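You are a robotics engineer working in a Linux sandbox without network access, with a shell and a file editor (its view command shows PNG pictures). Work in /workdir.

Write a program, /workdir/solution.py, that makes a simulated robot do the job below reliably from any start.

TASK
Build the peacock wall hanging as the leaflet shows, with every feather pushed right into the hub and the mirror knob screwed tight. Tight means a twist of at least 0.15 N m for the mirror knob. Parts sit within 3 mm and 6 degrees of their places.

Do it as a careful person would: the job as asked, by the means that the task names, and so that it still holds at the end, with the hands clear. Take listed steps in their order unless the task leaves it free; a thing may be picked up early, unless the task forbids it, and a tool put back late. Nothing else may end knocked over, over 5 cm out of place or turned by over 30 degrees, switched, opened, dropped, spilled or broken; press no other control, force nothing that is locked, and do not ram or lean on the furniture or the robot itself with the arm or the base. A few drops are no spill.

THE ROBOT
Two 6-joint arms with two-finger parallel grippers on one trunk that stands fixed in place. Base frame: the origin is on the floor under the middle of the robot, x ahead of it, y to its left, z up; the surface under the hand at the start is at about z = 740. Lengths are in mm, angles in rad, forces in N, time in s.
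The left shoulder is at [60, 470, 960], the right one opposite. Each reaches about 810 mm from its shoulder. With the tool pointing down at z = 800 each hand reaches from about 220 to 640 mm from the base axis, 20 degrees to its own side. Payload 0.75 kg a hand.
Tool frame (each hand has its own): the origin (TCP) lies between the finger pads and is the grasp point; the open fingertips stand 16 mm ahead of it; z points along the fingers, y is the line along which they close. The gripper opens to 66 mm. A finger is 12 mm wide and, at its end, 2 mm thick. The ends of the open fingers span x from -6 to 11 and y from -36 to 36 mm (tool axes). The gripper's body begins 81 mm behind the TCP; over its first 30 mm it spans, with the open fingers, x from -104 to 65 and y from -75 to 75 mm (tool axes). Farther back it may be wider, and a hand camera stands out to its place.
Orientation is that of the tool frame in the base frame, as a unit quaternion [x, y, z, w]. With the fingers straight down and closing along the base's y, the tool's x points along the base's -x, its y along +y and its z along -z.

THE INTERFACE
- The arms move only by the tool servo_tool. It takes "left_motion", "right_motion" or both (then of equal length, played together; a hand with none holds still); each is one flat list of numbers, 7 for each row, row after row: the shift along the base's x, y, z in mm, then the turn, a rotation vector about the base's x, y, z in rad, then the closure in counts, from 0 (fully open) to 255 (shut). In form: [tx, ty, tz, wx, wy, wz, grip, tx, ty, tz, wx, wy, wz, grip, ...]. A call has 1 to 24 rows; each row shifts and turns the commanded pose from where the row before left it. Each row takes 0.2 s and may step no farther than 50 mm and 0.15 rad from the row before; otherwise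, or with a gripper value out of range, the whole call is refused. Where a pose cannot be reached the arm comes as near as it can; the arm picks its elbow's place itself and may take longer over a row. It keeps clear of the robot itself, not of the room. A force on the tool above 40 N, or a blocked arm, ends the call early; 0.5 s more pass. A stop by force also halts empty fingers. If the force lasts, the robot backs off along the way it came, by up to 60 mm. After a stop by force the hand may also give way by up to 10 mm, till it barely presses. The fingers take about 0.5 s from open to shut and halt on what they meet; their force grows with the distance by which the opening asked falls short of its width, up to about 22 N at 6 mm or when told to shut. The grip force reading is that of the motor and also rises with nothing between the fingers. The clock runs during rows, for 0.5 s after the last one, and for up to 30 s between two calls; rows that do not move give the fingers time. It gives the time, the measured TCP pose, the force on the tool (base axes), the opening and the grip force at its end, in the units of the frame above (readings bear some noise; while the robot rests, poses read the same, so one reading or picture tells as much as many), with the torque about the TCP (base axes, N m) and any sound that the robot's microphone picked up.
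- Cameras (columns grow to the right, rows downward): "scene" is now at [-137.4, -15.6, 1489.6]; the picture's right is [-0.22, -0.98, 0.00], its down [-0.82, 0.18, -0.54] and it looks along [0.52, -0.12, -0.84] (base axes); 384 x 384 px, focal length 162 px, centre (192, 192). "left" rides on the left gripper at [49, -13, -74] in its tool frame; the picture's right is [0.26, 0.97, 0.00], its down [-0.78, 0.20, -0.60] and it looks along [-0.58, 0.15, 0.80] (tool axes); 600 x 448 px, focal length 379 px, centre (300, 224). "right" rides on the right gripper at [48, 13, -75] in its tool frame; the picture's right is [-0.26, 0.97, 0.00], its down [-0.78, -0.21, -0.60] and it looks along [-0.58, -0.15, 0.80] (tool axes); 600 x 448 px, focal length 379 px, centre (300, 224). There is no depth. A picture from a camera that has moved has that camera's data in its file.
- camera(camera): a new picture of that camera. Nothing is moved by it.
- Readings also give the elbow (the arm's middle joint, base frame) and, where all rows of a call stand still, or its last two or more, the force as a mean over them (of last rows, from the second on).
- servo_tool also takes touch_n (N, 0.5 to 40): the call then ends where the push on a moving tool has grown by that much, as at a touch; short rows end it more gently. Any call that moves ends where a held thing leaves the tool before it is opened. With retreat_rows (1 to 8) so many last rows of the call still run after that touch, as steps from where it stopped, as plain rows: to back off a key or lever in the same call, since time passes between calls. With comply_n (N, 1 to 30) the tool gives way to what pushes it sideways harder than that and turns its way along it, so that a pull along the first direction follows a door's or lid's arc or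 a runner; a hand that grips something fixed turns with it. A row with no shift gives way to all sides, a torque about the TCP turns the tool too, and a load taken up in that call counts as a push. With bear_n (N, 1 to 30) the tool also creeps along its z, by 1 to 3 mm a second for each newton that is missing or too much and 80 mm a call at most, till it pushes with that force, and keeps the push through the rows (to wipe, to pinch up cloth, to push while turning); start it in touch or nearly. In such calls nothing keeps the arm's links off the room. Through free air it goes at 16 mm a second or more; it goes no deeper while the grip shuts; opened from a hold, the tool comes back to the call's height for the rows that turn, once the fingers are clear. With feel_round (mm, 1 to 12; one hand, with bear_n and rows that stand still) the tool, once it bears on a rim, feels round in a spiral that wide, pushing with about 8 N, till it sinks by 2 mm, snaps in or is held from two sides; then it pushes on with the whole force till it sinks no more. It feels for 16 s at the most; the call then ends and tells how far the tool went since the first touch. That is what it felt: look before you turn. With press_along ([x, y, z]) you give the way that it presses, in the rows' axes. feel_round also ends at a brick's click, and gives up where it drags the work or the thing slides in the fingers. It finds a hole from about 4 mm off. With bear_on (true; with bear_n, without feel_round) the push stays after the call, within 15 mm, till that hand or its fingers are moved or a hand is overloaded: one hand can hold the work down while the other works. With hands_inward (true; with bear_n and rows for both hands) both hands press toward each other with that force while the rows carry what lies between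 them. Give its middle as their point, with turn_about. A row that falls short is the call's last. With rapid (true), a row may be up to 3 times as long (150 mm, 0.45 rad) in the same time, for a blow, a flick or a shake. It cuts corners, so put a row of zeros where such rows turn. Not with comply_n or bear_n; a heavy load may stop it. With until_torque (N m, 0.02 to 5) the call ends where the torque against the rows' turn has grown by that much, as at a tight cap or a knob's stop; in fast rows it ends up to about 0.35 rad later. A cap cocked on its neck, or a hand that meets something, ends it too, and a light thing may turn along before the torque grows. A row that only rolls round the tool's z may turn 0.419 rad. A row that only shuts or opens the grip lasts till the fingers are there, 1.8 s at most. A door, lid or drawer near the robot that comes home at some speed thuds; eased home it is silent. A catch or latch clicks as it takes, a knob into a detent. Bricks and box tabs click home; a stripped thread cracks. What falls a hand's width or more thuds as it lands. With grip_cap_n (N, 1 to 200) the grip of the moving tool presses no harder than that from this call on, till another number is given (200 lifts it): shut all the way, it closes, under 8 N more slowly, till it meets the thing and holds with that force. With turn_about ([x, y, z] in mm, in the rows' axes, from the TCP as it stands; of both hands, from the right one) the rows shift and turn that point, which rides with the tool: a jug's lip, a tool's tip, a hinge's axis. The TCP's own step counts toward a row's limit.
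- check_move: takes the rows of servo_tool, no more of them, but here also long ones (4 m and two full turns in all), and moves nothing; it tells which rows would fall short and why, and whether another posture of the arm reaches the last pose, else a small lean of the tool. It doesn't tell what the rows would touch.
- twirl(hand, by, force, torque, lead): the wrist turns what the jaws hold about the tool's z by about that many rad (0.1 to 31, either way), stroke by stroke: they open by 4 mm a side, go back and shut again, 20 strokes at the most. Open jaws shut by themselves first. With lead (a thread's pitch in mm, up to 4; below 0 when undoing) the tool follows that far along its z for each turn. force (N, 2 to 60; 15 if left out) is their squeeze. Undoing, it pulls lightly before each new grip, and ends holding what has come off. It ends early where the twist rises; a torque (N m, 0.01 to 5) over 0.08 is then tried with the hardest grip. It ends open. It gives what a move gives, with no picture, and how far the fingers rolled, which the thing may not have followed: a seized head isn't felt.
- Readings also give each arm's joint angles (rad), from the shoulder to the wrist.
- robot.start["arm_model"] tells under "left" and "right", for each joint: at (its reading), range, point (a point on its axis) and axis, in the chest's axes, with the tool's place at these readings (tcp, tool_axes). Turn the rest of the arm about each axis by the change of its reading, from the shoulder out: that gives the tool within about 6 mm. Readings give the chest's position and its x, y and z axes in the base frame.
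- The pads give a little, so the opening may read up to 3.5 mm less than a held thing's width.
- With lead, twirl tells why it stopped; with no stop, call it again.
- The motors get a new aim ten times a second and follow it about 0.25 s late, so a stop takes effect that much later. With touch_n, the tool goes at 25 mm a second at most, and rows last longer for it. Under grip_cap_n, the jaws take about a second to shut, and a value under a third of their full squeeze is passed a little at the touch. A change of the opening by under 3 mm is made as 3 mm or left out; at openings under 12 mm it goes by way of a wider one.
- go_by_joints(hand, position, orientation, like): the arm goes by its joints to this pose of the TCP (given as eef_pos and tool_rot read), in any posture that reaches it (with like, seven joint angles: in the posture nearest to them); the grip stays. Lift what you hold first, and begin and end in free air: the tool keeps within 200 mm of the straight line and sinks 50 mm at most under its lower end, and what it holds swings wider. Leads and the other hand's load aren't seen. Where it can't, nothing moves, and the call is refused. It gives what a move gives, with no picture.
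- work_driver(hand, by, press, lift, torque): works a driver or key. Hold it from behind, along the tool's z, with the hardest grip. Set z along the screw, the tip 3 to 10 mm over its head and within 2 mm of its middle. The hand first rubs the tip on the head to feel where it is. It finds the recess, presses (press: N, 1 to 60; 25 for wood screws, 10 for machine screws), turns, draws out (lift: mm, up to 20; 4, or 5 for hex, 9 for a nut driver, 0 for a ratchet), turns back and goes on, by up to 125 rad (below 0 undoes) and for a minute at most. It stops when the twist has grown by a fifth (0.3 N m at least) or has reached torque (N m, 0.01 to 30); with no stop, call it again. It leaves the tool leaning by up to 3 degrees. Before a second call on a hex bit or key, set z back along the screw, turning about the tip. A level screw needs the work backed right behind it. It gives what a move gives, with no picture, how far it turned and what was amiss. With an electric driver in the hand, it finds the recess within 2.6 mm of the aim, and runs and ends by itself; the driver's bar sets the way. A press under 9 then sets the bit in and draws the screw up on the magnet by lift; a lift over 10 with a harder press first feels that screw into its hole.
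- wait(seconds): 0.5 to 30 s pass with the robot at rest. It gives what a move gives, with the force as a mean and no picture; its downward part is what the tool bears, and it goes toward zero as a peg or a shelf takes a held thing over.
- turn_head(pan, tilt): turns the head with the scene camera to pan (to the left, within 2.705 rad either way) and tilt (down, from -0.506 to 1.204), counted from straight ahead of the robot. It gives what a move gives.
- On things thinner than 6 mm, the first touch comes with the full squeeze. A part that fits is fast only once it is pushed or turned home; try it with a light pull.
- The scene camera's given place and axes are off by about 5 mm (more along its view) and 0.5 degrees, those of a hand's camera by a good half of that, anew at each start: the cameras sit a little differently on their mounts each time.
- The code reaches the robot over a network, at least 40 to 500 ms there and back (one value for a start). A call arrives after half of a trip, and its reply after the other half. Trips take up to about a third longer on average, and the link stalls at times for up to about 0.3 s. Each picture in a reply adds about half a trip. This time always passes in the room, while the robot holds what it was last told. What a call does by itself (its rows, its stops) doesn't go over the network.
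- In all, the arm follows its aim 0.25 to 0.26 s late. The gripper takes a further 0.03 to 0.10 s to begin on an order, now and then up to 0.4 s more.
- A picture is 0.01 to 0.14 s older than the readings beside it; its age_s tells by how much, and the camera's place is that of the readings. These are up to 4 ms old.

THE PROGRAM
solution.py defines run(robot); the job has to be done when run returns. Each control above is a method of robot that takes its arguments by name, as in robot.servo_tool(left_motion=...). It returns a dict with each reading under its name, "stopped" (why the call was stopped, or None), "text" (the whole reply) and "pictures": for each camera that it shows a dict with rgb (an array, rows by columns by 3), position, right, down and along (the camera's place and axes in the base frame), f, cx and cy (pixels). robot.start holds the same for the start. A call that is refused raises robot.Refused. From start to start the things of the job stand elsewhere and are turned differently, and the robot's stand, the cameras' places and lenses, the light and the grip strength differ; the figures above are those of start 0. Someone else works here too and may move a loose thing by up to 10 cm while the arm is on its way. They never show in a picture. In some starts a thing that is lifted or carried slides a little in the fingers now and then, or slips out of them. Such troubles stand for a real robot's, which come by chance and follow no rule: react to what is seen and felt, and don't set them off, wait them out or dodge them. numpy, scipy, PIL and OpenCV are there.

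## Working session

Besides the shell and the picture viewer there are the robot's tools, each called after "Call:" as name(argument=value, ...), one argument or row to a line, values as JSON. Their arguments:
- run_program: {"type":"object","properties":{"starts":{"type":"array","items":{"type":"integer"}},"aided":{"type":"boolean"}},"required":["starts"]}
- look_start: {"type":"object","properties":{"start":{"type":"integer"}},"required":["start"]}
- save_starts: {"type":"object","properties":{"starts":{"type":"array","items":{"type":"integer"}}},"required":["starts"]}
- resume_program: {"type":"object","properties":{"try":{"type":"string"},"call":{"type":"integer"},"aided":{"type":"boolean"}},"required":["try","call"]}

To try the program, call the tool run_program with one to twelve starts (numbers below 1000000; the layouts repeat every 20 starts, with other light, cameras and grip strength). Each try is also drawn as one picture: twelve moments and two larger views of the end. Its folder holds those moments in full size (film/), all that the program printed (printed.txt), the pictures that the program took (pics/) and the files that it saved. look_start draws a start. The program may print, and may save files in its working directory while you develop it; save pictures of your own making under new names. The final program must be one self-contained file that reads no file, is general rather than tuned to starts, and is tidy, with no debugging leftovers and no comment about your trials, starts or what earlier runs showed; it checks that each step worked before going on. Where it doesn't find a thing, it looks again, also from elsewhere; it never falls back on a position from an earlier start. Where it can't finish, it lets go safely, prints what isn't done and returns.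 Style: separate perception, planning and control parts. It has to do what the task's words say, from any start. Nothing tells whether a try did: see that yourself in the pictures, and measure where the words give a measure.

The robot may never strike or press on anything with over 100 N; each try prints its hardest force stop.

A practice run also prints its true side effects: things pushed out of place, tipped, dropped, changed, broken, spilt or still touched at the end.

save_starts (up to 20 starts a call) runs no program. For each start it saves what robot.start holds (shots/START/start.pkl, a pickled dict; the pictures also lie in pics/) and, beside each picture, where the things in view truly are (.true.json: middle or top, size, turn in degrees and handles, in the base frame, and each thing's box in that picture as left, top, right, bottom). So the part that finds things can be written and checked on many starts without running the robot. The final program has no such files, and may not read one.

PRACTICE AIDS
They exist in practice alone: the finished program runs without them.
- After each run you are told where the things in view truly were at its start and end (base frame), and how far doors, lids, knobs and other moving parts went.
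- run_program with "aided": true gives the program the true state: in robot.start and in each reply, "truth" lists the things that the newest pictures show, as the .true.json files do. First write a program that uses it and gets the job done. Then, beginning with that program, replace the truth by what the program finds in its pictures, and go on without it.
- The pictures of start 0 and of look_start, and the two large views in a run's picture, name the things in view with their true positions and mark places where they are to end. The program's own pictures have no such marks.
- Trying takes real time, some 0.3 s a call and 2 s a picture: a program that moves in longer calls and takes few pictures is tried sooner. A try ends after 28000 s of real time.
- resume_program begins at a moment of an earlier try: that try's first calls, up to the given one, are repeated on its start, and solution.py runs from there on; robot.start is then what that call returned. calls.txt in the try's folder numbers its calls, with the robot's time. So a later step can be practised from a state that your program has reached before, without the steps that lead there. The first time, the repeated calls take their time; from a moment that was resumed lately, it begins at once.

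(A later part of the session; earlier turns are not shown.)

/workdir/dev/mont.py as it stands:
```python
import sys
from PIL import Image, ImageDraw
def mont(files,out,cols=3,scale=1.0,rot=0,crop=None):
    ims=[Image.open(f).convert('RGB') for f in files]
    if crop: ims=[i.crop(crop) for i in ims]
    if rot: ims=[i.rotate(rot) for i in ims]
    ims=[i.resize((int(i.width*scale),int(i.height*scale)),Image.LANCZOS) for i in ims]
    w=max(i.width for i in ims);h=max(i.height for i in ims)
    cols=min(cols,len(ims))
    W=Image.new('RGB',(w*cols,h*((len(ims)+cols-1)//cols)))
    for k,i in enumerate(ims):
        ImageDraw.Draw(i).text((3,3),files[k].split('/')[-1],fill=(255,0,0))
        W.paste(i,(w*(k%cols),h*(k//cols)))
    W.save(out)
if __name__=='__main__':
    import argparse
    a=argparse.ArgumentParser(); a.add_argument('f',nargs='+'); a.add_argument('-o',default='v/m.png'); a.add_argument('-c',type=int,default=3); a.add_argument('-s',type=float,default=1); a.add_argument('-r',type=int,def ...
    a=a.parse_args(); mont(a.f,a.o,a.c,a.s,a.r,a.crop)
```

```bash
cd /workdir && cat > dev/picn.py <<'EOF'
import sys,glob
sys.path.insert(0,'dev')
from mont import mont
run=sys.argv[1]
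mont([glob.glob(f'runs/{run}/pics/{int(n):03d}_*.png')[0] for n in sys.argv[2].split(',')],'v/m.png',int(sys.argv[3]) if len(sys.argv)>3 else 4,float(sys.argv[4]) if len(sys.argv)>4 else .75)
EOF
python3 dev/picn.py 065_start7719 307,309,311,315,317,319,321,323,325,328,330,332,334,337,339,341,343,346,348,352 5 0.6; cat src/30_perception.py | tail -n +430
```

```text
    def covers(self, point):
        return self.shape.solids[0][0].distance(apply(inverse(self.place), point)) < 0


class Tumbled:
    """A part that lies tilted, on its edge or face down."""
    tumbled = True

    def __init__(self, shape, place):
        self.shape, self.place, self.middle = shape, place, apply(place, shape.centre)
        corners = apply(place, shape.corners)
        self.hull = Prism(cv2.convexHull(np.float32(corners[:, :2]))[:, 0], corners[:, 2].min(), corners[:, 2].max())

    def stirred(self):
        """Its pose is measured anew once it has been touched."""

    def solids(self, _place):
        return [(self.hull, np.eye(4))]


class Vision:
    """Finds things with the hand cameras, and on the way learns how far the joints' readings are off."""
    JOINT_DOUBT = np.array([0.018, 0.012, 0.015, 0.05, 0.045, 0.045])
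    JITTER = (0.2, 0.2, 0.2, 0.0012, 0.0012, 0.0012)

    def __init__(self, robot, arms):
        self.robot, self.arms, self.belief = robot, arms, Belief()
        self.mounts, self.last_joints = {}, {arm: arm.joints for arm in arms}
        for arm in arms:
            self.belief.reset(arm, np.zeros(6), self.JOINT_DOUBT)

    def shoot(self, arm):
        picture = Picture(self.robot.camera(camera=arm.side)["pictures"][arm.side])
        picture.arm, picture.joints = arm, arm.joints
        if arm not in self.mounts:
            self.mounts[arm] = self.measure_mount(picture)
        tool = inverse(self.mounts[arm])
        for side in (1, -1):
            picture.block(apply(tool, finger_corners(arm.opening, side)))
        self.belief.loosen(arm, 0.001 * np.sqrt(np.abs(arm.joints - self.last_joints[arm]).max()) * np.ones(6))
        self.belief.reset("jitter", np.zeros(6), self.JITTER)
        self.last_joints[arm] = arm.joints
        return picture

    @staticmethod
    def measure_mount(picture):
        """Where the camera sits on its hand, from how it sees the open fingers."""
        given = inverse(picture.read_pose) @ picture.arm.linkage.forward(picture.joints)
        fit = Fit(picture, fingertip_shape(picture.arm.opening), given, (9, 9, 9, 0.008, 0.008, 0.008),
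                  reaches=(36, 28, 20, 12, 8, 5, 3, 2.5))
        return inverse(fit.frame if fit.share > 0.6 else given)

    def camera(self, picture, errors=None):
        errors = np.r_[self.belief[picture.arm], self.belief["jitter"]] if errors is None else errors
        tool = stepped(picture.arm.linkage.forward(picture.joints + errors[:6]), errors[6:12])
        return tool @ self.mounts[picture.arm]

    def fit_lying(self, picture, shape, place, spread):
        """Fits a shape that lies flat within about spread of a place."""
        slots, slopes = self.belief.slots[picture.arm], picture.arm.linkage.jacobian(picture.joints)[3:5]
        tilt = np.sqrt(np.trace(slopes @ self.belief.cover[np.ix_(slots, slots)] @ slopes.T)) + 0.005
        guess = inverse(self.camera(picture)) @ place
        reach = np.clip(spread * picture.f / max(apply(guess, shape.middle)[2], 50), 5, 24)
        return Fit(picture, shape, guess, (spread, spread, 5, tilt, tilt, 0.1), np.geomspace(reach, 2.5, 5))

    def find(self, picture, shapes, centre, half_size):
        """Fits of shapes in a square round a point at the height of their tops."""
        camera, large = self.camera(picture), shapes[0].name == "board"
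        view = TopView(picture, camera, np.add(centre, UP * 10 * large), half_size, 3.0 if large else 2.0)
        fits = []
        for shape in shapes:
            for score, x, y, yaw in view.search(shape, 3 if large else 6, (5 if large else 8) * DEG):
                if score > 0.25:
                    place = flat(x, y, centre[2], yaw) @ pose(-shape.middle)
                    fits.append(self.fit_lying(picture, shape, place, 9 if large else 5))
                    fits[-1].score = score
        return fits

    def learn(self, picture, thing, fit, calibrate=True):
        """Takes in where a thing was seen; if that is far from where it lay, it has been moved."""
        def predict(values):
            return inverse(self.camera(picture, values[4:] if calibrate else None)) @ flat(*values[:4])

        keys = (thing, picture.arm, "jitter") if calibrate else (thing,)
        if not self.belief.update(keys, predict, fit, gate=22):
            seen = self.camera(picture) @ fit.frame
            thing.put(flat(*seen[:2, 3], thing.place[2, 3], yaw_of(seen)), (30, 30, 1, 0.3))
            self.belief.update(keys, predict, fit)
        for arm in self.arms:
            arm.offsets = self.belief[arm]

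    def follow(self, picture, thing, roam=0):
        """Finds a thing where it is believed to be, or else up to roam from there; it seldom turns on the spot."""
        def merit(fit):
            step = step_between(thing.place, self.camera(picture) @ fit.frame)
            return fit.share * fit.matched / (1 + abs(step[5]) * (1.5 if norm(step[:2]) < 15 else 0.4))

        fit = self.fit_lying(picture, thing.shape, thing.place, 4)
        if not fit.convinces(0.7):
            fit = max(fit, self.fit_lying(picture, thing.shape, thing.place, 10), key=merit)
        if roam and not fit.convinces(0.6):
            fit = max([fit, *self.find(picture, [thing.shape], thing.middle, roam + 60)], key=merit)
        place = self.camera(picture) @ fit.frame
        others = [self.fit_lying(picture, thing.shape, place @ turn, 4) for turn in thing.shape.look_alikes]
        if max([fit, *others], key=merit) is not fit: log("RETRY alias", fit.matched, max(o.matched for o in others))  # DBG
        fit = max([fit, *others], key=merit)
        log("    follow", thing.shape.name, fit.matched, fit.expected)  # DBG
        seen = fit.convinces(0.5 if fit.matched < 75 else 0.36)
        if seen:
            self.learn(picture, thing, fit)
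        return seen

    def in_hand(self, picture, shape, held):
        """The fit of a held part, whose pose in the tool frame was the one given."""
        guess = inverse(self.mounts[picture.arm]) @ held
        fits = []
        for shift in (0, -5, 5):
            fits.append(Fit(picture, shape, shifted(guess, guess[:3, :3] @ held[0, :3] * shift),
                            (3, 3, 3, 0.06, 0.06, 0.08), reaches=(20, 14, 9, 5, 3, 2.5)))
        return max(fits, key=lambda fit: fit.matched)


class Bench:
    """What is known of the things on the table."""

    def __init__(self, vision):
        self.vision, self.loose, self.filled, self.last_seen = vision, [], (), {}
        self.board = self.leaflet = self.front = self.tint_of_wood = None
        self.trays, self.fixtures, self.scene_error = [], [], np.zeros(3)

    def thing(self, name, place, doubt=(30, 30, 2, 0.3)):
        return Thing(self.vision.belief, SHAPES[name]).put(place, doubt)

    def survey(self, picture):
        """Finds the board, the trays, the leaflet and the table's edge in a picture of the scene camera."""
        view = TableMap.overview(picture)
        score, x, y, yaw = view.search(SHAPES["board"], 1, 5 * DEG)[0]
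        self.tint_of_wood = TableMap.tint_round(view, (x, y))
        table = TableMap(view, self.tint_of_wood)
        trays = [table.find_box(*TRAY_HALF, (side * (table.y - y) > 150) & (table.x < 650)) for side in (1, -1)]
        leaflet = table.find_box(0, LEAFLET_HALF_WIDTH, (table.x > x + 60) & (table.x < 850) & (np.abs(table.y) < 300))
        log("survey", score, x, y, yaw / DEG, [(s, desc(t)) for s, t in trays + [leaflet]])  # DBG
        if min(score, leaflet[0], *(tray[0] for tray in trays)) < 0.5:
            return False
        self.board = self.thing("board", flat(x, y, TABLE_Z + BOARD_THICKNESS, yaw) @ pose(-SHAPES["board"].middle))
        self.trays = [self.thing("tray", place) for _, place in trays]
        self.leaflet = self.thing("leaflet", leaflet[1])
        self.fixtures = [self.leaflet, self.thing("stand", np.eye(4))]
        self.front = table.front(min(apply(tray.place, tray.shape.rim)[:, 0].min() for tray in self.trays))
        return True

    def realign(self, error):
        """Takes out the scene camera's error, as it shows in the board's place unless that has been moved."""
        if norm(error[:2] / (55, 25)) < 1:
            self.scene_error, self.front = error, self.front - error[0]
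            for thing in (*self.trays, self.leaflet):
                thing.put(shifted(thing.place, -error), (30, 30, 2, 0.3))

    def resurvey(self, picture):
        """Notes where a tray is now, if a picture of the scene camera shows that it has been moved."""
        table = TableMap(TableMap.overview(picture), self.tint_of_wood)
        for tray in self.trays:
            x, y, _ = tray.middle
            score, place = table.find_box(*TRAY_HALF, np.hypot(table.x - x, table.y - y) < 150, 90)
            place = shifted(place, -self.scene_error)
            log("resurvey", round(score, 2), desc(place), desc(tray.place))  # DBG
            if score > 0.5 and norm(step_between(tray.place, place) * (1, 1, 0, 0, 0, 200)) > 30:
                tray.put(place, (30, 30, 2, 0.3))

    def solids(self, without=()):
        """Every known solid with its pose."""
        things = [self.board, *self.trays, *self.fixtures, *self.loose]
        return [solid for thing in things if thing and thing not in without for solid in thing.solids(thing.place)]

    def ground(self, point):
        """The height of the surface that a part lies on at a point."""
        if self.board.covers(point):
            return TABLE_Z + BOARD_THICKNESS
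        return TABLE_Z + TRAY_FLOOR * any(tray.covers(point) for tray in self.trays)

    def mark(self, seat, filled):
        self.filled = tuple(other for other in SEATS if (filled if other is seat else other in self.filled))
        self.board.shape = board_with(self.filled)

    def seat_of(self, part):
        """The seat in which a loose part sticks, or None."""
        place = inverse(self.board.place) @ part.place
        return next((seat for seat in SEATS if seat.shape is part.shape and seat.has_taken(place)), None)

    def seats_near(self, part):
        """The open seats on which a loose part may be caught."""
        middle = apply(inverse(self.board.place), part.middle)
        return [seat for seat in SEATS if seat.shape is part.shape and seat not in self.filled
                and norm(middle - apply(seat.place, part.shape.middle)) < 35]

    def parts(self, shape):
        return [part for part in self.loose if part.shape is shape]

    def board_and_riders(self):
        """The board and the loose parts that lie flat on it."""
        return [self.board, *(part for part in self.loose if not part.tumbled and self.board.covers(part.middle))]

    def in_view(self, picture, thing):
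        """How many of a thing's edge samples a picture should show."""
        return len(visible_edges(picture, thing.shape, inverse(self.vision.camera(picture)) @ thing.place))

    def observe(self, picture, centre, half_size):
        """Brings the loose parts in a square round a point up to date, and the trays."""
        vision = self.vision
        for tray in self.trays:
            self.refine_tray(picture, tray)
        wanted = list({seat.shape: None for seat in SEATS if seat not in self.filled})
        fits = vision.find(picture, wanted, (*centre[:2], TABLE_Z + TRAY_FLOOR + PART_THICKNESS), half_size)
        camera, seen = vision.camera(picture), []
        taken = [(seat.shape, inverse(camera) @ self.board.place @ seat.place) for seat in self.filled]
        taken += [(part.shape, inverse(camera) @ part.place) for part in self.loose if part.tumbled]
        for fit in sorted(fits, key=lambda fit: -fit.score - fit.share):
            place = camera @ fit.frame
            log("      fit", fit.shape.name, round(fit.score, 2), fit.matched, fit.expected, desc(place))  # DBG
            if (fit.score + fit.share > 1.1 and fit.convinces()
                    and not any(fixture.covers(apply(place, fit.shape.middle)) for fixture in self.fixtures)
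                    and not any(same_spot(picture, fit.shape, fit.frame, *other) for other in taken)):
                taken.append((fit.shape, fit.frame))
                seen.append(self.record(picture, fit, place))
        for part in self.loose:
            if (part not in seen and not part.tumbled and np.abs(part.middle - centre)[:2].max() < half_size
                    and self.in_view(picture, part) > 0.5 * len(part.shape.edges) and not vision.follow(picture, part)
                    and vision.fit_lying(picture, part.shape, part.place, 4).share < 0.35):
                self.forget(part)
        log("    observe", [(p.shape.name, p.middle.round().tolist(), round(yaw_of(p.place) / DEG)) for p in seen])  # DBG

    def forget(self, part):
        self.loose = [other for other in self.loose if other is not part]
        self.last_seen[part.shape] = part.middle

    def record(self, picture, fit, place):
        middle = apply(place, fit.shape.middle)
        there = [part for part in self.loose if not part.tumbled and norm((part.middle - middle)[:2]) < 18]
        part = next((part for part in there if part.shape is fit.shape), None) or self.thing(fit.shape.name, place)
        part.put(flat(*place[:2, 3], self.ground(middle), yaw_of(place)), (10, 10, 1.5, 0.2))
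        self.vision.learn(picture, part, fit)
        if part.shape.round:
            part.turn_to(yaw_of(self.board.place))
        self.loose = [other for other in self.loose if other not in there] + [part]
        return part

    def clues(self, picture, shape):
        """What a picture shows beyond the things that are known; seated feathers have some play."""
        grounds = [(thing.shape, thing.place) for thing in (*self.trays, self.board)]
        known = [(thing.shape, thing.place) for thing in (self.board, *self.loose)]
        known += [(seat.shape, self.board.place @ seat.place @ flat(0, 0, 0, turn * DEG))
                  for seat, turn in product(self.filled, (-4, 4)) if seat.slides]
        return Clues(picture, self.vision.camera(picture), shape, grounds, known)

    def traces(self, views, centre, half_size, heights):
        """The spots round a point where views show most of a part's colour, and the area of that in square mm."""
        ticks = np.arange(-half_size, half_size + 1, 3.0)
        grid = np.stack(np.meshgrid(ticks + centre[0], ticks + centre[1], np.add(heights, TABLE_Z)), -1).reshape(-1, 3)
        x, y, _ = apply(inverse(self.leaflet.place), grid).T
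        on_table = (grid[:, 0] > max(STAND_FRONT, self.front - 40)) & (np.abs(grid[:, 1]) < STAND_HALF_WIDTH - 60)
        grid = grid[on_table & ((x < -5) | (np.abs(y) > LEAFLET_HALF_WIDTH + x))]
        amounts = np.mean([view.trace(grid) for view in views], 0)
        best = np.argsort(-amounts)[:40 * len(heights)]
        return grid[best], 9 * amounts[best].sum() / len(heights)

    def make_out(self, views, shape, centre):
        """A part that lies near a point in any way, or None."""
        heights = (5, 11, 17, 23, 30, 41, 53)
        spots, _ = self.traces(views, centre, 105, heights if self.board.covers(centre) else heights[:5])
        if not len(spots):
            return None
        place, area = find_tumbled(views, shape, spots, TABLE_Z + (50 if any(map(self.board.covers, spots)) else 17))
        log("  EXAMINED", shape.name, "area %.0f" % area, "tilt %.0f" % (np.arccos(place[2, 2].clip(-1, 1)) / DEG), desc(place), np.ptp(apply(place, shape.rim)[:, 2]).round(), apply(place, shape.corners)[:, 2].min().round())  # DBG
        _FOUND.append((_CALLS[1], len(views), shape.name, centre, place, area))  # DBG
        return Tumbled(shape, place) if area > 100 else None

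    def settled(self, part):
        """A tumbled part as one that lies flat, if it does."""
        place, rim, level = part.place, apply(part.place, part.shape.rim), self.ground(part.middle)
        if place[2, 2] < 0.99 or np.abs(rim[:, 2] - level).max() > 4.5 or np.ptp(rim[:, 2]) > 5:
            return part
        return self.thing(part.shape.name, flat(*place[:2, 3], level, yaw_of(place)), (4, 4, 1.5, 0.1))

    def refine_tray(self, picture, tray):
        """A short piece of the rim may only confirm a tray's place, for other edges look like it."""
        count = self.in_view(picture, tray)
        if count > 25:
            guesses = [(0, 0, 5), (0, 0, 12), *product((0, -20, 20), (0, -20, 20), [20])][:11 if count > 110 else 1]
            fit = max((self.vision.fit_lying(picture, tray.shape, shifted(tray.place, (x, y, 0)), spread)
                       for x, y, spread in guesses), key=lambda fit: fit.matched)
            if fit.convinces(0.6 if count > 110 else 0.75):
                tray.stirred()
                self.vision.learn(picture, tray, fit, calibrate=False)
            log("    tray", fit.matched, fit.expected, desc(tray.place))  # DBG

    def hide_behind_board(self, picture, without=None):
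        frame = inverse(self.vision.camera(picture)) @ self.board.place
        shape = board_with(tuple(seat for seat in self.filled if seat is not without))
        picture.solids = [(prism, frame @ at) for prism, at in shape.solids]
        return frame

    def check(self, picture, seat):
        """The pose of the part at a seat in the board's frame, or None if it does not show well there."""
        board = self.hide_behind_board(picture, seat)
        doubt = (4, 4, 0.15, 0.002, 0.002, 0.1) if seat.slides else (0.6, 0.6, 4, 0.03, 0.03, 0.03)
        fits = [Fit(picture, seat.shape, board @ seat.before(back), doubt) for back in (0, 5, 10, 15)]
        if seat is KNOB_SEAT and not any(fit.convinces() for fit in fits):
            cocked = (seat.before(5) @ pose(rotation=rot(heading(yaw * DEG) / 4)) for yaw in range(0, 360, 60))
            fits = [Fit(picture, seat.shape, board @ place, (2, 2, 3, 0.12, 0.12, 0.03)) for place in cocked]
        fit, picture.solids = max(fits, key=lambda fit: fit.matched), []
        log("    check", seat.shape.name, fit.matched, fit.expected, len(seat.shape.edges))  # DBG
        return inverse(board) @ fit.frame if fit.convinces() and fit.matched > 0.3 * len(seat.shape.edges) else None


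def same_spot(picture, shape, frame, other_shape, other_frame):
    """Whether two fitted shapes explain the same spot of a picture."""
    a, b = apply(frame, shape.middle), apply(other_frame, other_shape.middle)
    return norm(picture.project(a) - picture.project(b)) * a[2] / picture.f < 22
```

View /workdir/v/m.png

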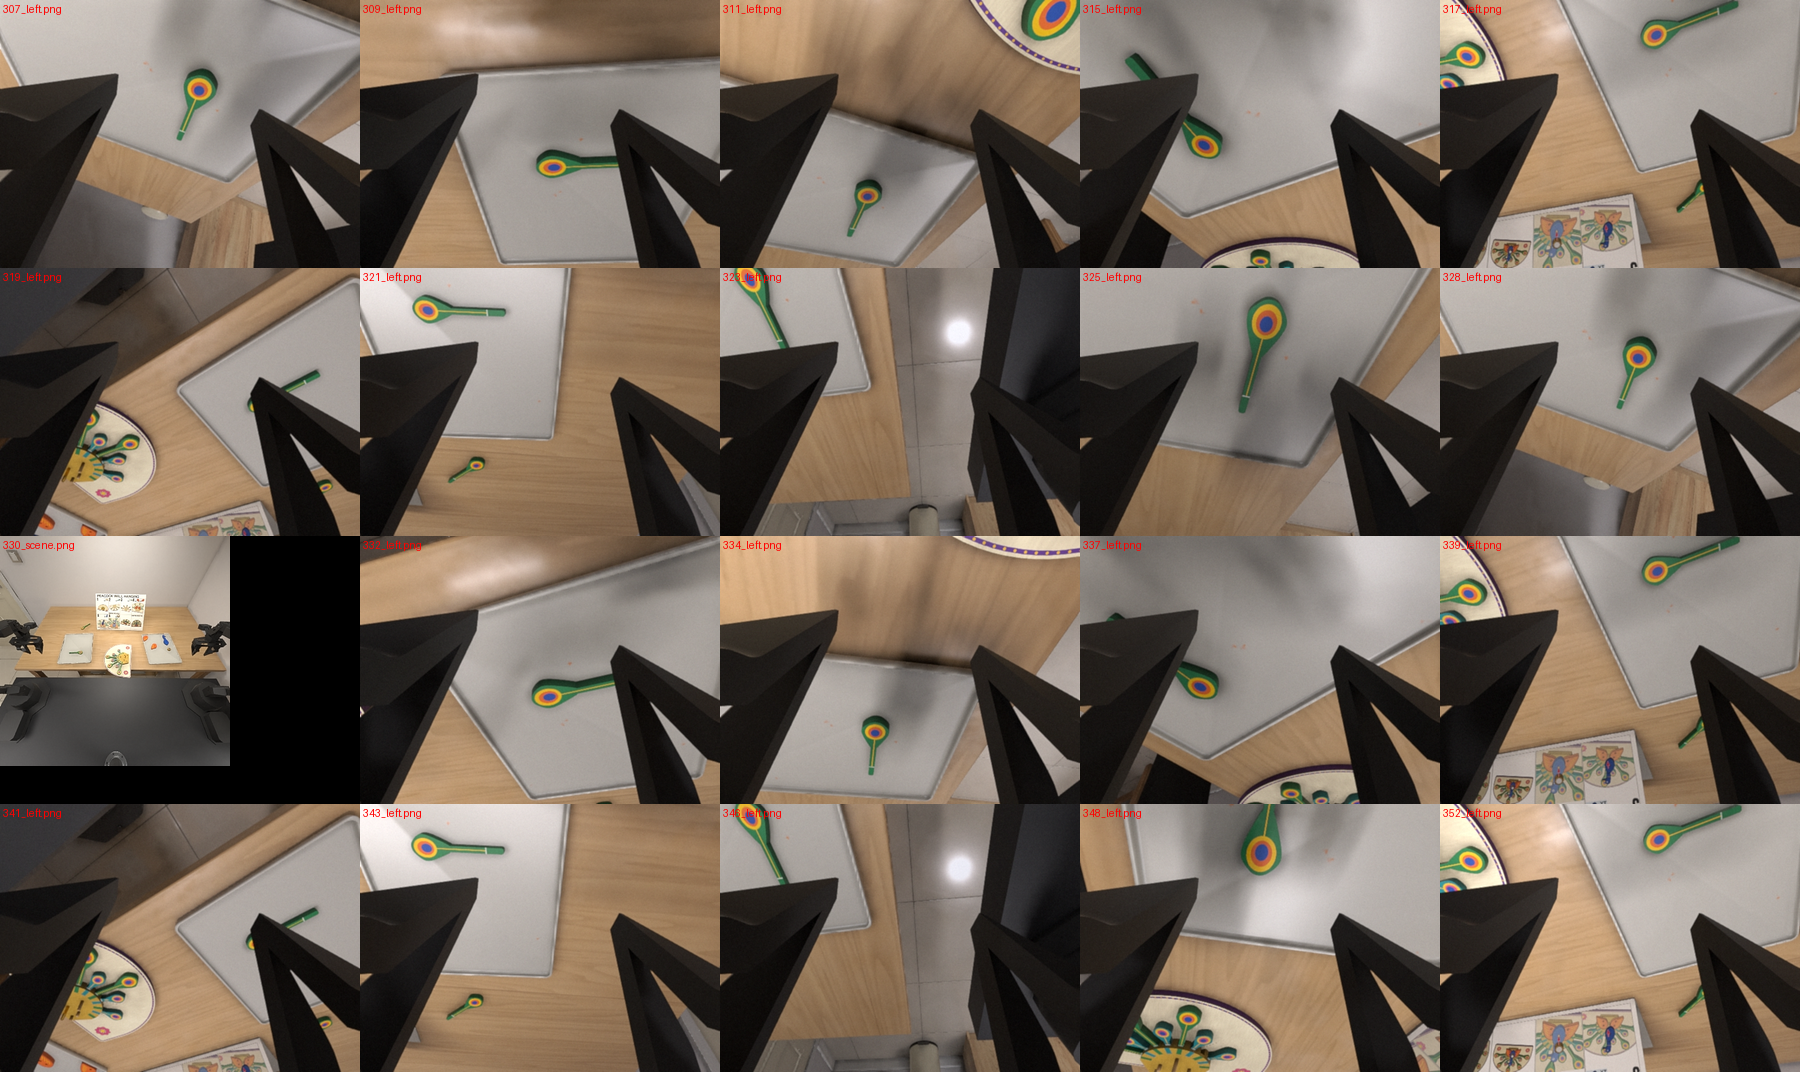

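```bash
cd /workdir && cat dev/lib.py; sed -n 1,430p src/30_perception.py
```

```text
import pickle,sys,json,glob,time
from PIL import Image
for _f in sorted(glob.glob('src/*.py')): exec(compile(open(_f).read(),_f,'exec'))
np.set_printoptions(precision=2, suppress=True, linewidth=190)
def loadpic(f):
    f=f.replace('.png','').replace('.json','')
    d=json.load(open(f+'.json')); d['rgb']=np.array(Image.open(f+'.png').convert('RGB')); return d
def save(im,f='v/m.png'): Image.fromarray(np.ascontiguousarray(np.clip(im,0,255).astype(np.uint8))).save(f)
def start_of(s): return pickle.load(open(f'shots/{s}/start.pkl','rb'))
def draw(pic,items,s=1,mask=True):
    im=pic.rgb.copy()
    if mask:
        e=cv2.morphologyEx(pic.blocked,cv2.MORPH_GRADIENT,np.ones((2,2)))>0; im[e]=(0,255,255)
    im=cv2.resize(im,None,fx=s,fy=s,interpolation=cv2.INTER_CUBIC).clip(0,255).astype(np.uint8)
    for shape,frame in items:
        e=visible_edges(pic,shape,frame)
        for uv in pic.project(apply(frame,e['point'])): cv2.circle(im,tuple((uv*s*16-8).astype(int)),int(10+4*s),(255,0,255),-1,cv2.LINE_AA,4)
    return im
def tile(ims,c):
    ims=list(ims); h=max(i.shape[0] for i in ims); w=max(i.shape[1] for i in ims)
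    ims=[np.pad(i,((0,h-i.shape[0]),(0,w-i.shape[1]),(0,0))) for i in ims]
    while len(ims)%c: ims.append(np.zeros_like(ims[0]))
    return np.vstack([np.hstack(ims[i:i+c]) for i in range(0,len(ims),c)])
def truth_pose(t,name=None):
    n={'peacock board':'board','peacock body':'body','mirror knob':'knob'}.get(t['name'],t['name'])
    if n=='peacock wing': n=name or 'right wing'
    if n not in SHAPES: return None,None
    sh=SHAPES[n]; R=rot_z(t['yaw']*DEG); c=np.array(t['centre'],float)-R@np.r_[sh.middle[:2],0]; c[2]=t['foot_top_z'][0]+(10 if n=='board' else 0)
    return n,pose(c,R)
def mounts(S,h):
    pic=Picture(S['pictures'][h]); m=S['arm_model'][h]
    T=pose(S[h+'_eef_pos'],nearest_rotation(np.array(m['tool_axes']).T)); M=inverse(T)@pic.read_pose
    f=Fit(pic,fingertip_shape(66),lambda x:inverse(stepped(M,x)),np.diag([3,3,3,.004,.004,.004])**2*9,reaches=(36,28,20,12,8,5,3,2.5))
    return M,inverse(f.frame)
def blockf(pic,Mt,w):
    for sd in(1,-1): pic.block(apply(inverse(Mt),finger_corners(w,sd)))
_FOUND=[]; _CALLS=[0,0]
def log(*a): pass
def desc(T): return '[%.1f %.1f %.1f | %.1f %.1f %.1f]'%(*T[:3,3],*(rotvec(T)/DEG))
# ======================================================================================
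# Perception
# ======================================================================================

COLOUR_WEIGHTS = np.eye(3) - 0.85 / 3


class Picture:
    """One camera picture. Points are given in the camera's frame."""

    def __init__(self, data):
        self.rgb = np.asarray(data["rgb"], np.float32)
        self.f, self.centre = data["f"], np.array([data["cx"], data["cy"]])
        axes = nearest_rotation(np.array([data["right"], data["down"], data["along"]]).T)
        self.read_pose = pose(data["position"], axes)
        self.blocked = np.zeros(self.rgb.shape[:2], np.uint8)
        self.solids = []

    def project(self, points):
        return self.centre + self.f * points[..., :2] / np.maximum(points[..., 2:], 1.0)

    def block(self, corners):
        """Marks what lies behind a convex thing near the camera."""
        hull = cv2.convexHull(np.round(self.project(corners)).astype(np.int32))
        cv2.fillConvexPoly(self.blocked, hull, 1)
        cv2.polylines(self.blocked, [hull], True, 1, 13)

    def shows(self, points, solids=()):
        """Which points are in the picture and hidden by nothing that is known."""
        pixels, size = self.project(points), np.array(self.blocked.shape[::-1])
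        seen = (points[:, 2] > 15) & np.all((pixels > 4) & (pixels < size - 4), 1)
        seen[seen] = self.blocked[tuple(pixels[seen].astype(int).T[::-1])] == 0
        for prism, frame in [*self.solids, *solids]:
            back = inverse(frame)
            eye, rays = back[:3, 3], points[seen] @ back[:3, :3].T
            levels = np.linspace(prism.bottom, prism.top, 2 + int((prism.top - prism.bottom) / 5))
            shares = (levels[:, None] - eye[2]) / np.where(np.abs(rays[:, 2]) < 1e-6, 1e-6, rays[:, 2])
            before = (1 - shares) * np.linalg.norm(rays, axis=1)
            near = prism.distance(eye + shares[..., None] * rays) < np.minimum(0.1 * before - 0.4, 1.2)
            seen[seen] = ~np.any(near & (shares > 0) & (before > 1), 0)
        return seen

    def seek_edges(self, pixels, normals, contrast, width, reach):
        """Looks along normals for steps or lines of given colours: their offsets and strengths."""
        half, rows = 12, np.arange(len(pixels))
        offsets = np.arange(-int(2 * reach) - half, int(2 * reach) + half + 1) * 0.5
        profile = 0
        for aside in (-0.8, 0, 0.8):
            at = pixels[:, None] - 0.5 + offsets[:, None] * normals[:, None] + aside * normals[:, None, ::-1] * (-1, 1)
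            at = at.astype(np.float32)
            profile = profile + cv2.remap(self.rgb, at[..., 0], at[..., 1], cv2.INTER_LINEAR,
                                          borderMode=cv2.BORDER_REPLICATE) / 3
        taps = np.arange(-half, half + 1) * 0.5
        sigma = np.clip(width / 2, 1.1, 2.2)[:, None]
        bell = np.exp(-0.5 * (taps / sigma) ** 2)
        kernel = np.where(width[:, None] > 0, 1 - (taps / sigma) ** 2, taps) * bell
        kernel -= bell * kernel.sum(1, keepdims=True) / bell.sum(1, keepdims=True)
        kernel /= np.maximum(kernel, 0).sum(1, keepdims=True)
        windows = np.lib.stride_tricks.sliding_window_view
        plain, ratio = (np.einsum("ntck,nk->ntc", windows(values, len(taps), 1), kernel)
                        for values in (profile, np.log(profile + 12)))
        weights = contrast @ COLOUR_WEIGHTS
        power = (weights * contrast).sum(1, keepdims=True)
        strength = np.einsum("ntc,nc->nt", ratio, weights / power)
        likeness = strength * np.sqrt(power / (((ratio @ COLOUR_WEIGHTS) * ratio).sum(2) + 1e-9))
        offsets = offsets[half:-half]
        merit = np.minimum(strength, 1) * np.clip(likeness, 0, 1) ** 2 * np.exp(-0.6 * (offsets / reach) ** 2)
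        merit[:, [0, -1]] = 0
        merit[:, 1:-1] *= (strength[:, 1:-1] >= strength[:, :-2]) & (strength[:, 1:-1] > strength[:, 2:])
        peak = merit.argmax(1)
        merit = merit[rows, peak]
        level = windows(profile, 9, 1)[rows, peak + half - 4].mean(-1) + 12
        slope = np.einsum("ntc,nc->nt", plain, weights / level)
        for _ in range(4):
            peak = np.clip(peak, 1, len(offsets) - 2)
            a, b, c = slope[rows, peak - 1], slope[rows, peak], slope[rows, peak + 1]
            fine = offsets[peak] + 0.5 * np.clip(0.5 * (a - c) / np.minimum(a - 2 * b + c, -1e-9), -1, 1)
            peak = peak + (c > b) - ((a > b) & (c <= b))
        return fine, merit


def visible_edges(picture, shape, frame):
    """The shape's edge samples that should show; of a wall that faces the camera, its foot."""
    edges = shape.edges.copy()
    outward = np.cross(edges["tangent"], UP)
    facing = ((inverse(frame)[:3, 3] - edges["point"]) * outward).sum(1) > 0
    edges["point"][facing, 2] -= edges["wall"][facing]
    edges = edges[np.isfinite(edges["point"][:, 2])]
    solids = [(prism, frame @ at) for prism, at in shape.solids if shape.hides_own_edges]
    return edges[picture.shows(apply(frame, edges["point"]), solids)]


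class Fit:
    """Moves a shape from a guessed pose in the camera until its edges lie on the picture's.

    doubt tells how far the guess may be off: shifts along and turns about the shape's axes.
    """
    PIXEL_NOISE = 1.5

    def __init__(self, picture, shape, guess, doubt, reaches=(12, 8, 5, 3, 2.5)):
        self.shape, self.guess, self.prior = shape, guess, np.diag(np.array(doubt, float) ** -2)
        self.twist, self.information = np.zeros(6), np.zeros((6, 6))
        self.expected = self.matched = 0
        for reach in reaches:
            self.refine(picture, reach)
        self.frame = self.twisted(self.twist)
        self.share = self.matched / max(self.expected, 1)

    def convinces(self, share=0.5):
        return self.share > share and self.matched >= 25

    def twisted(self, twist):
        return self.guess @ pose(twist[:3]) @ turning_about(self.shape.middle, rot(twist[3:]))

    def twist_to(self, frame):
        change = inverse(self.guess) @ frame
        return np.r_[apply(change, self.shape.middle) - self.shape.middle, rotvec(change)]

    def refine(self, picture, reach):
        frame = self.twisted(self.twist)
        edges = visible_edges(picture, self.shape, frame)
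        self.expected, self.matched = len(edges), 0
        if len(edges) < 8:
            return
        points = edges["point"]
        pixels, ahead, aside = (picture.project(apply(frame, points + 0.1 * way))
                                for way in (0, edges["tangent"], np.cross(edges["tangent"], UP)))
        normals = (ahead - pixels)[:, ::-1] * (-1, 1)
        normals /= np.linalg.norm(normals, axis=1, keepdims=True) + 1e-12
        width = np.abs(((aside - pixels) * normals).sum(1)) * 10 * edges["width"]
        offsets, merit = picture.seek_edges(pixels, normals, edges["contrast"], width, reach)
        found = merit > 0.2
        points, normals, targets = points[found], normals[found], (pixels + offsets[:, None] * normals)[found]

        def misses(twist):
            return ((picture.project(apply(self.twisted(twist), points)) - targets) * normals).sum(1)

        miss, slopes = misses(self.twist), derivative(misses, self.twist)
        for scale in reach * np.array([0.5, 0.35, 0.25, 0.2, 0.17, 0.17]):
            weighted = slopes.T / (1 + (miss / scale) ** 2) / self.PIXEL_NOISE ** 2
            self.information = weighted @ slopes
            self.twist -= np.linalg.solve(self.information + self.prior, weighted @ miss + self.prior @ self.twist)
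            miss = misses(self.twist)
        self.matched = int((np.abs(miss) < 1.0).sum())


def tint(rgb):
    """Two channels of colour that do not depend on brightness."""
    logs = np.log(np.asarray(rgb, np.float32) + 12)
    return np.moveaxis(logs @ np.float32([[0.71, 0.41], [-0.71, 0.41], [0, -0.82]]), -1, 0)


@cache
def template(shape, cell):
    """The shape from above, round its middle, and how much each cell counts."""
    radius = int((np.linalg.norm(shape.outline - shape.middle[:2], axis=1).max() + 8) / cell)
    size = 2 * radius + 1
    rgb = np.full((4 * size, 4 * size, 3), COLOURS[shape.ground], np.uint8)
    inside = np.zeros(rgb.shape[:2], np.uint8)
    for colour, outline in shape.patches:
        corners = np.round(((outline - shape.middle)[:, :2] * 4 / cell + 2 * size - 0.5) * 16).astype(np.int32)
        cv2.fillPoly(rgb, [corners], COLOURS[colour], shift=4)
        cv2.fillPoly(inside, [corners], 1, shift=4)
    weight = np.float32(cv2.distanceTransform(1 - inside, cv2.DIST_L2, 5) < 4 * 7 / cell)
    rgb, weight = (cv2.resize(image, (size, size), interpolation=cv2.INTER_AREA)
                   for image in (cv2.GaussianBlur(rgb, (0, 0), 5 / cell), weight))
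    return np.dstack([weight, *(weight * tint(rgb)), weight * (tint(rgb) ** 2).sum(0)])


class TopView:
    """A square piece of a picture, redrawn as if seen from above at one height."""

    def __init__(self, picture, camera, centre, half_size, cell):
        self.cell, self.corner = cell, np.array(centre[:2]) - half_size
        ticks = np.arange(int(2 * half_size / cell)) * cell
        grid = np.stack(np.meshgrid(ticks + self.corner[0], ticks + self.corner[1]), -1)
        points = apply(inverse(camera), np.c_[grid.reshape(-1, 2), np.full(len(ticks) ** 2, centre[2])])
        valid = np.float32(picture.shows(points).reshape(grid.shape[:2]))
        at = np.float32(picture.project(points) - 0.5).reshape(grid.shape)
        blur = 0.4 * cell * picture.f / abs(camera[2, 3] - centre[2])
        self.rgb = cv2.remap(cv2.GaussianBlur(picture.rgb, (0, 0), blur), at[..., 0], at[..., 1], cv2.INTER_LINEAR)
        colours = tint(self.rgb)
        self.layers = np.array([valid, *(valid * colours), valid * (colours ** 2).sum(0)])

    def search(self, shape, count, step=8 * DEG):
        """The best places of a shape as (score, x, y, yaw) of its middle; the score is at most 1."""
        stack = template(shape, self.cell)
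        size, radius = len(self.layers[0]), len(stack) // 2
        padded = (fft.next_fast_len(size + radius, True),) * 2
        seen = fft.rfft2(self.layers, padded)
        yaws = np.arange(0, step if shape.round else 2 * np.pi, step)
        scores = []
        for yaw in yaws:
            turn = cv2.getRotationMatrix2D((radius, radius), 180 - yaw / DEG, 1)
            wanted = fft.rfft2(np.moveaxis(cv2.warpAffine(stack, turn, stack.shape[:2]), -1, 0), padded)
            products = [*(seen[:3] * wanted[0]), *(seen[0] * wanted[1:3]), seen[3] * wanted[0] + seen[0] * wanted[3],
                        seen[1] * wanted[1] + seen[2] * wanted[2]]
            sums = fft.irfft2(np.array(products), padded)[:, radius:radius + size, radius:radius + size]
            area = np.maximum(sums[0], 1)
            a, b, square, cross = sums[1:3] / area, sums[3:5] / area, sums[5] / area, sums[6] / area
            spread = square - (a * a + b * b).sum(0) + 0.3 * ((a - b) ** 2).sum(0) + 0.005
            scores.append(2 * (cross - (a * b).sum(0)) / spread * (area / stack[..., 0].sum()) ** 0.4)
        best, turn, places = np.max(scores, 0), np.argmax(scores, 0), []
        apart = int(max(18, 0.4 * np.ptp(shape.outline, axis=0).min()) / self.cell)
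        for _ in range(count):
            row, column = np.unravel_index(best.argmax(), best.shape)
            x, y = self.corner + np.array([column, row]) * self.cell
            places.append((float(best[row, column]), x, y, yaws[turn[row, column]]))
            cv2.circle(best, (int(column), int(row)), apart, -1, -1)
        return places


class Clues:
    """For each colour of a part, how much more each pixel looks like it than like what is known to be there.

    The last map is that of the part's walls, which in the shade show less by their colour than by being dark.
    """
    SHRINK = 2

    def __init__(self, picture, camera, shape, grounds, known):
        """grounds and known list shapes with their poses; the first patch of a ground hides the table."""
        self.picture, self.camera, self.shape = picture, camera, shape
        rgb = cv2.resize(picture.rgb, None, fx=1 / self.SHRINK, fy=1 / self.SHRINK, interpolation=cv2.INTER_AREA)
        seen, unlike, light = tint(rgb), {}, np.uint8(rgb.mean(2))
        for colour in COLOURS:
            wanted = tint(COLOURS[colour])
            depth = np.clip(np.tensordot(wanted, seen, 1) / (wanted @ wanted + 1e-6), 0.7, 1.3)
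            unlike[colour] = np.linalg.norm(seen - depth * wanted[:, None, None], axis=0)
        usual = np.min([unlike[colour] for colour in ("wood", "cream", "grey")], 0)
        bare = np.ones(usual.shape, bool)
        for ground, place in grounds:
            colour, outline = ground.patches[0]
            inner = self.region(apply(place, outline), cv2.erode, 15)
            usual = np.where(inner, unlike[colour], usual)
            bare &= inner | ~self.region(apply(place, outline), cv2.dilate, 21)
        patches = [(colour, apply(place, outline)) for other, place in known for colour, outline in other.patches]
        roof = np.zeros(usual.shape)
        for _, outline in patches:
            np.maximum(roof, outline[:, 2].min(), out=roof, where=self.region(outline, cv2.erode, 5))
        for (colour, outline), below in product(patches, (0, 5, 10)):
            region = self.region(outline - UP * below, cv2.dilate, 7)
            np.minimum(usual, unlike[colour], out=usual, where=region & (roof < outline[:, 2].max() + 12))
            bare &= ~region | (colour == "cream")
        gains = np.clip(np.minimum(usual, 0.5) - np.array(list(unlike.values())), -0.25, 0.25) * 4
        dark = np.clip((0.75 - (light + 4.0) / (cv2.medianBlur(light, 21) + 4.0)) / 0.3, 0, 1)
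        plain = gains[list(COLOURS).index(shape.colour)]
        gains = np.r_[gains, [np.maximum(plain, np.minimum(plain + 1.6 * dark, np.where(bare, 1, 0))).clip(-0.6)]]
        gains[:, picture.blocked[::self.SHRINK, ::self.SHRINK] > 0] = 0
        self.gains = np.pad(np.float32(gains), ((0, 0), (1, 1), (1, 1)))

    def region(self, outline, reshape, by):
        """The pixels within an outline on the table."""
        mask = np.zeros(self.picture.blocked[::self.SHRINK, ::self.SHRINK].shape, np.uint8)
        points = apply(inverse(self.camera), outline)
        if points[:, 2].max() > 20:
            points[:, 2] = np.maximum(points[:, 2], 20)
            cv2.fillPoly(mask, [np.int32(self.picture.project(points) / self.SHRINK)], 1)
        return reshape(mask, np.ones((by, by), np.uint8)) > 0

    def gain(self, points, colours):
        """At points in the camera's frame, from -1 to 1, and 0 where nothing shows."""
        pixels = np.clip(self.picture.project(points) / self.SHRINK + 1, 0, np.array(self.gains.shape[:0:-1]) - 1)
        return self.gains[(colours, *np.moveaxis(pixels.astype(int), -1, 0)[::-1])]

    def trace(self, points):
        """How much there is of the part's walls or back at points over the table."""
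        points = apply(inverse(self.camera), points)
        return self.gain(points, -1).clip(0) + 0.4 * self.gain(points, list(COLOURS).index(self.shape.back)).clip(0)

    def support(self, places):
        """For each of many poses of the part, the area in square mm that it would explain."""
        points, areas, colours = self.shape.skin
        frames = inverse(self.camera) @ places
        turns = frames[:, :3, :3].transpose(0, 2, 1)
        rays = points @ turns + frames[:, None, :3, 3]
        facing = np.maximum(-np.einsum("npk,npk->np", areas @ turns, rays), 0)
        distance = np.median(rays[:, 0, 2])
        return (facing * distance ** 2 / np.maximum(rays[..., 2], 40) ** 3 * self.gain(rays, colours)).sum(1)


def find_tumbled(views, shape, spots, ceiling):
    """The pose of a part, lying any way up near some spots, that explains the most of several views; and how much.

    Its lowest point is no higher than ceiling.
    """
    random, count, brood = np.random.default_rng(0), 6000, 480

    def poses(turns, centres):
        places = np.tile(np.eye(4), (len(centres), 1, 1))
        places[:, :3, :3], places[:, :3, 3] = turns.as_matrix(), centres - turns.apply(shape.centre)
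        lowest = (places[:, 2, :3] @ shape.corners.T).min(1)
        places[:, 2, 3] = np.clip(places[:, 2, 3] + lowest, TABLE_Z - 1, ceiling) - lowest
        return places

    def jiggled(places, size):
        noise = random.normal(size=(len(places), 6)) * size * random.uniform(0.1, 1, (len(places), 1)) ** 2
        turns = Rotation.from_rotvec(noise[:, 3:] / 25) * Rotation.from_matrix(places[:, :3, :3])
        return poses(turns, places[:, :3, :3] @ shape.centre + places[:, :3, 3] + noise[:, :3])

    def support(places):
        resting = np.exp(-(np.sin(2 * np.arccos(places[:, 2, 2].clip(-1, 1))) / 0.15) ** 2)
        return np.mean([view.support(places) for view in views], 0) * (1 + resting * (0.2 if shape.round else 0.04))

    spins, yaws = random.uniform(-np.pi, np.pi, (2, count))
    slender = np.ptp(shape.outline[:, 0]) > 2 * np.ptp(shape.outline[:, 1])
    turns = Rotation.from_euler("zxz", np.c_[spins * (not slender), np.arange(count) % 4 * np.pi / 2, yaws])
    walls = random.choice(shape.rim, count) - shape.centre * (1, 1, 0)
    places = poses(turns, random.choice(spots, count) - turns.apply(walls))
    scores = support(places)
    places = places[np.concatenate([np.argsort(-scores[side::4])[:12] * 4 + side for side in range(4)])]
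    for size, keep in zip(np.geomspace(10, 1.5, 40), np.geomspace(48, 3, 40).astype(int)):
        tries = np.r_[places, jiggled(np.tile(places, (brood // len(places), 1, 1)), size)]
        scores = support(tries).reshape(-1, len(places))
        best = scores.argmax(0) * len(places) + np.arange(len(places))
        places = tries[best[np.argsort(-scores.max(0))[:keep]]]
    return places[0], scores.max()


class TableMap:
    """Where the scene camera sees the table's bare wood."""

    def __init__(self, view, tint_of_wood):
        unlike = np.linalg.norm(view.layers[1:3] - tint_of_wood[:, None, None], axis=0)
        self.view, self.wood = view, np.float32(np.clip(1.5 - unlike / 0.12, 0, 1))
        ticks = np.arange(len(self.wood)) * view.cell
        self.x, self.y = np.meshgrid(ticks + view.corner[0], ticks + view.corner[1])

    @staticmethod
    def overview(picture):
        return TopView(picture, picture.read_pose, (480, 0, TABLE_Z + 8), 680, 5.0)

    @staticmethod
    def tint_round(view, board_middle):
        cells = (ellipse(board_middle, 185, count=90) - view.corner) / view.cell
        columns, rows = cells.astype(int).clip(0, len(view.rgb) - 1).T
        ring = view.layers[1:3, rows, columns]
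        return np.median(ring[:, ring[1] > 0.8 * np.median(ring[1])], 1)

    def find_box(self, back, half, allowed, turn=40):
        """The best place of a box that hides the wood from -back to back along x, or from 0 on, as (score, place)."""
        ticks = np.arange(-50, 51) * self.view.cell
        grid, best = np.stack(np.meshgrid(ticks, ticks), -1), (-1.0, None)
        for yaw in np.arange(-turn, turn + 1, 2) * DEG:
            x, y = np.moveaxis(grid @ rot_z(yaw)[:2, :2], -1, 0)
            outside = np.maximum(np.abs(x) - back if back else -x, np.abs(y) - half)
            kernel = outside * np.exp(-0.5 * (outside / 10) ** 2) * (back > 0 or x < 40)
            kernel = np.where(kernel > 0, kernel / kernel[kernel > 0].sum(), -kernel / kernel[kernel < 0].sum())
            scores = cv2.filter2D(self.wood, -1, np.float32(kernel)) * allowed
            peak = np.unravel_index(scores.argmax(), scores.shape)
            if scores[peak] > best[0]:
                best = scores[peak], flat(self.x[peak], self.y[peak], TABLE_Z, yaw)
        return best

    def front(self, limit):
        """The x at which the table's flat top begins: behind the last long, straight edge short of a limit."""
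        logs = np.log(self.view.rgb[np.abs(self.y[:, 0]) < 620] + 12.0)
        steps, x = np.median(np.linalg.norm(logs[:, 2:] - logs[:, :-2], axis=2), 0), self.x[0, 1:-1]
        return min(max(x[(steps > 0.22) & (x > STAND_FRONT) & (x < limit + 20)], default=limit) + 12, limit)


class Belief:
    """Named groups of uncertain numbers with one common covariance."""

    def __init__(self):
        self.mean, self.cover, self.slots = np.zeros(0), np.zeros((0, 0)), {}

    def __getitem__(self, key):
        return self.mean[self.slots[key]]

    def reset(self, key, mean, doubt):
        if key not in self.slots:
            self.slots[key] = np.arange(len(mean)) + len(self.mean)
            self.mean, self.cover = np.pad(self.mean, (0, len(mean))), np.pad(self.cover, (0, len(mean)))
        slots = self.slots[key]
        self.mean[slots], self.cover[slots], self.cover[:, slots] = mean, 0, 0
        self.loosen(key, doubt)

    def loosen(self, key, doubt):
        self.cover[self.slots[key], self.slots[key]] += np.square(doubt)

    def update(self, keys, predict, fit, gate=np.inf):
        """Takes in a fit, whose pose predict tells from these groups, unless it surprises too much."""
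        slots = np.concatenate([self.slots[key] for key in keys])
        cover = self.cover[np.ix_(slots, slots)]
        prior, change = np.linalg.inv(cover), np.zeros(len(slots))

        def miss(by):
            return fit.twist_to(predict(self.mean[slots] + by)) - fit.twist

        for _ in range(4):
            slopes = derivative(miss, change)
            after = np.linalg.inv(prior + slopes.T @ fit.information @ slopes)
            change -= after @ (prior @ change + slopes.T @ (fit.information @ miss(change) - fit.prior @ fit.twist))
        if change @ prior @ change > gate:
            return False
        gain = self.cover[:, slots] @ prior
        self.mean = self.mean + gain @ change
        self.cover -= gain @ (cover - after) @ gain.T
        return True


class Thing:
    """Something that lies flat; the belief holds its x, y, z and yaw."""
    tumbled = False

    def __init__(self, belief, shape):
        self.belief, self.shape = belief, shape

    def put(self, place, doubt):
        self.belief.reset(self, [*place[:3, 3], yaw_of(place)], doubt)
        return self

    def turn_to(self, yaw):
        self.belief.mean[self.belief.slots[self][3]] = yaw

    def stirred(self, shift=3.0, turn=0.04):
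        self.belief.loosen(self, (shift, shift, 0.05, turn))

    @property
    def place(self):
        return flat(*self.belief[self])

    @property
    def middle(self):
        return apply(self.place, self.shape.middle)

    def solids(self, place):
        return [(prism, place @ at) for prism, at in self.shape.solids]

    def covers(self, point):
```

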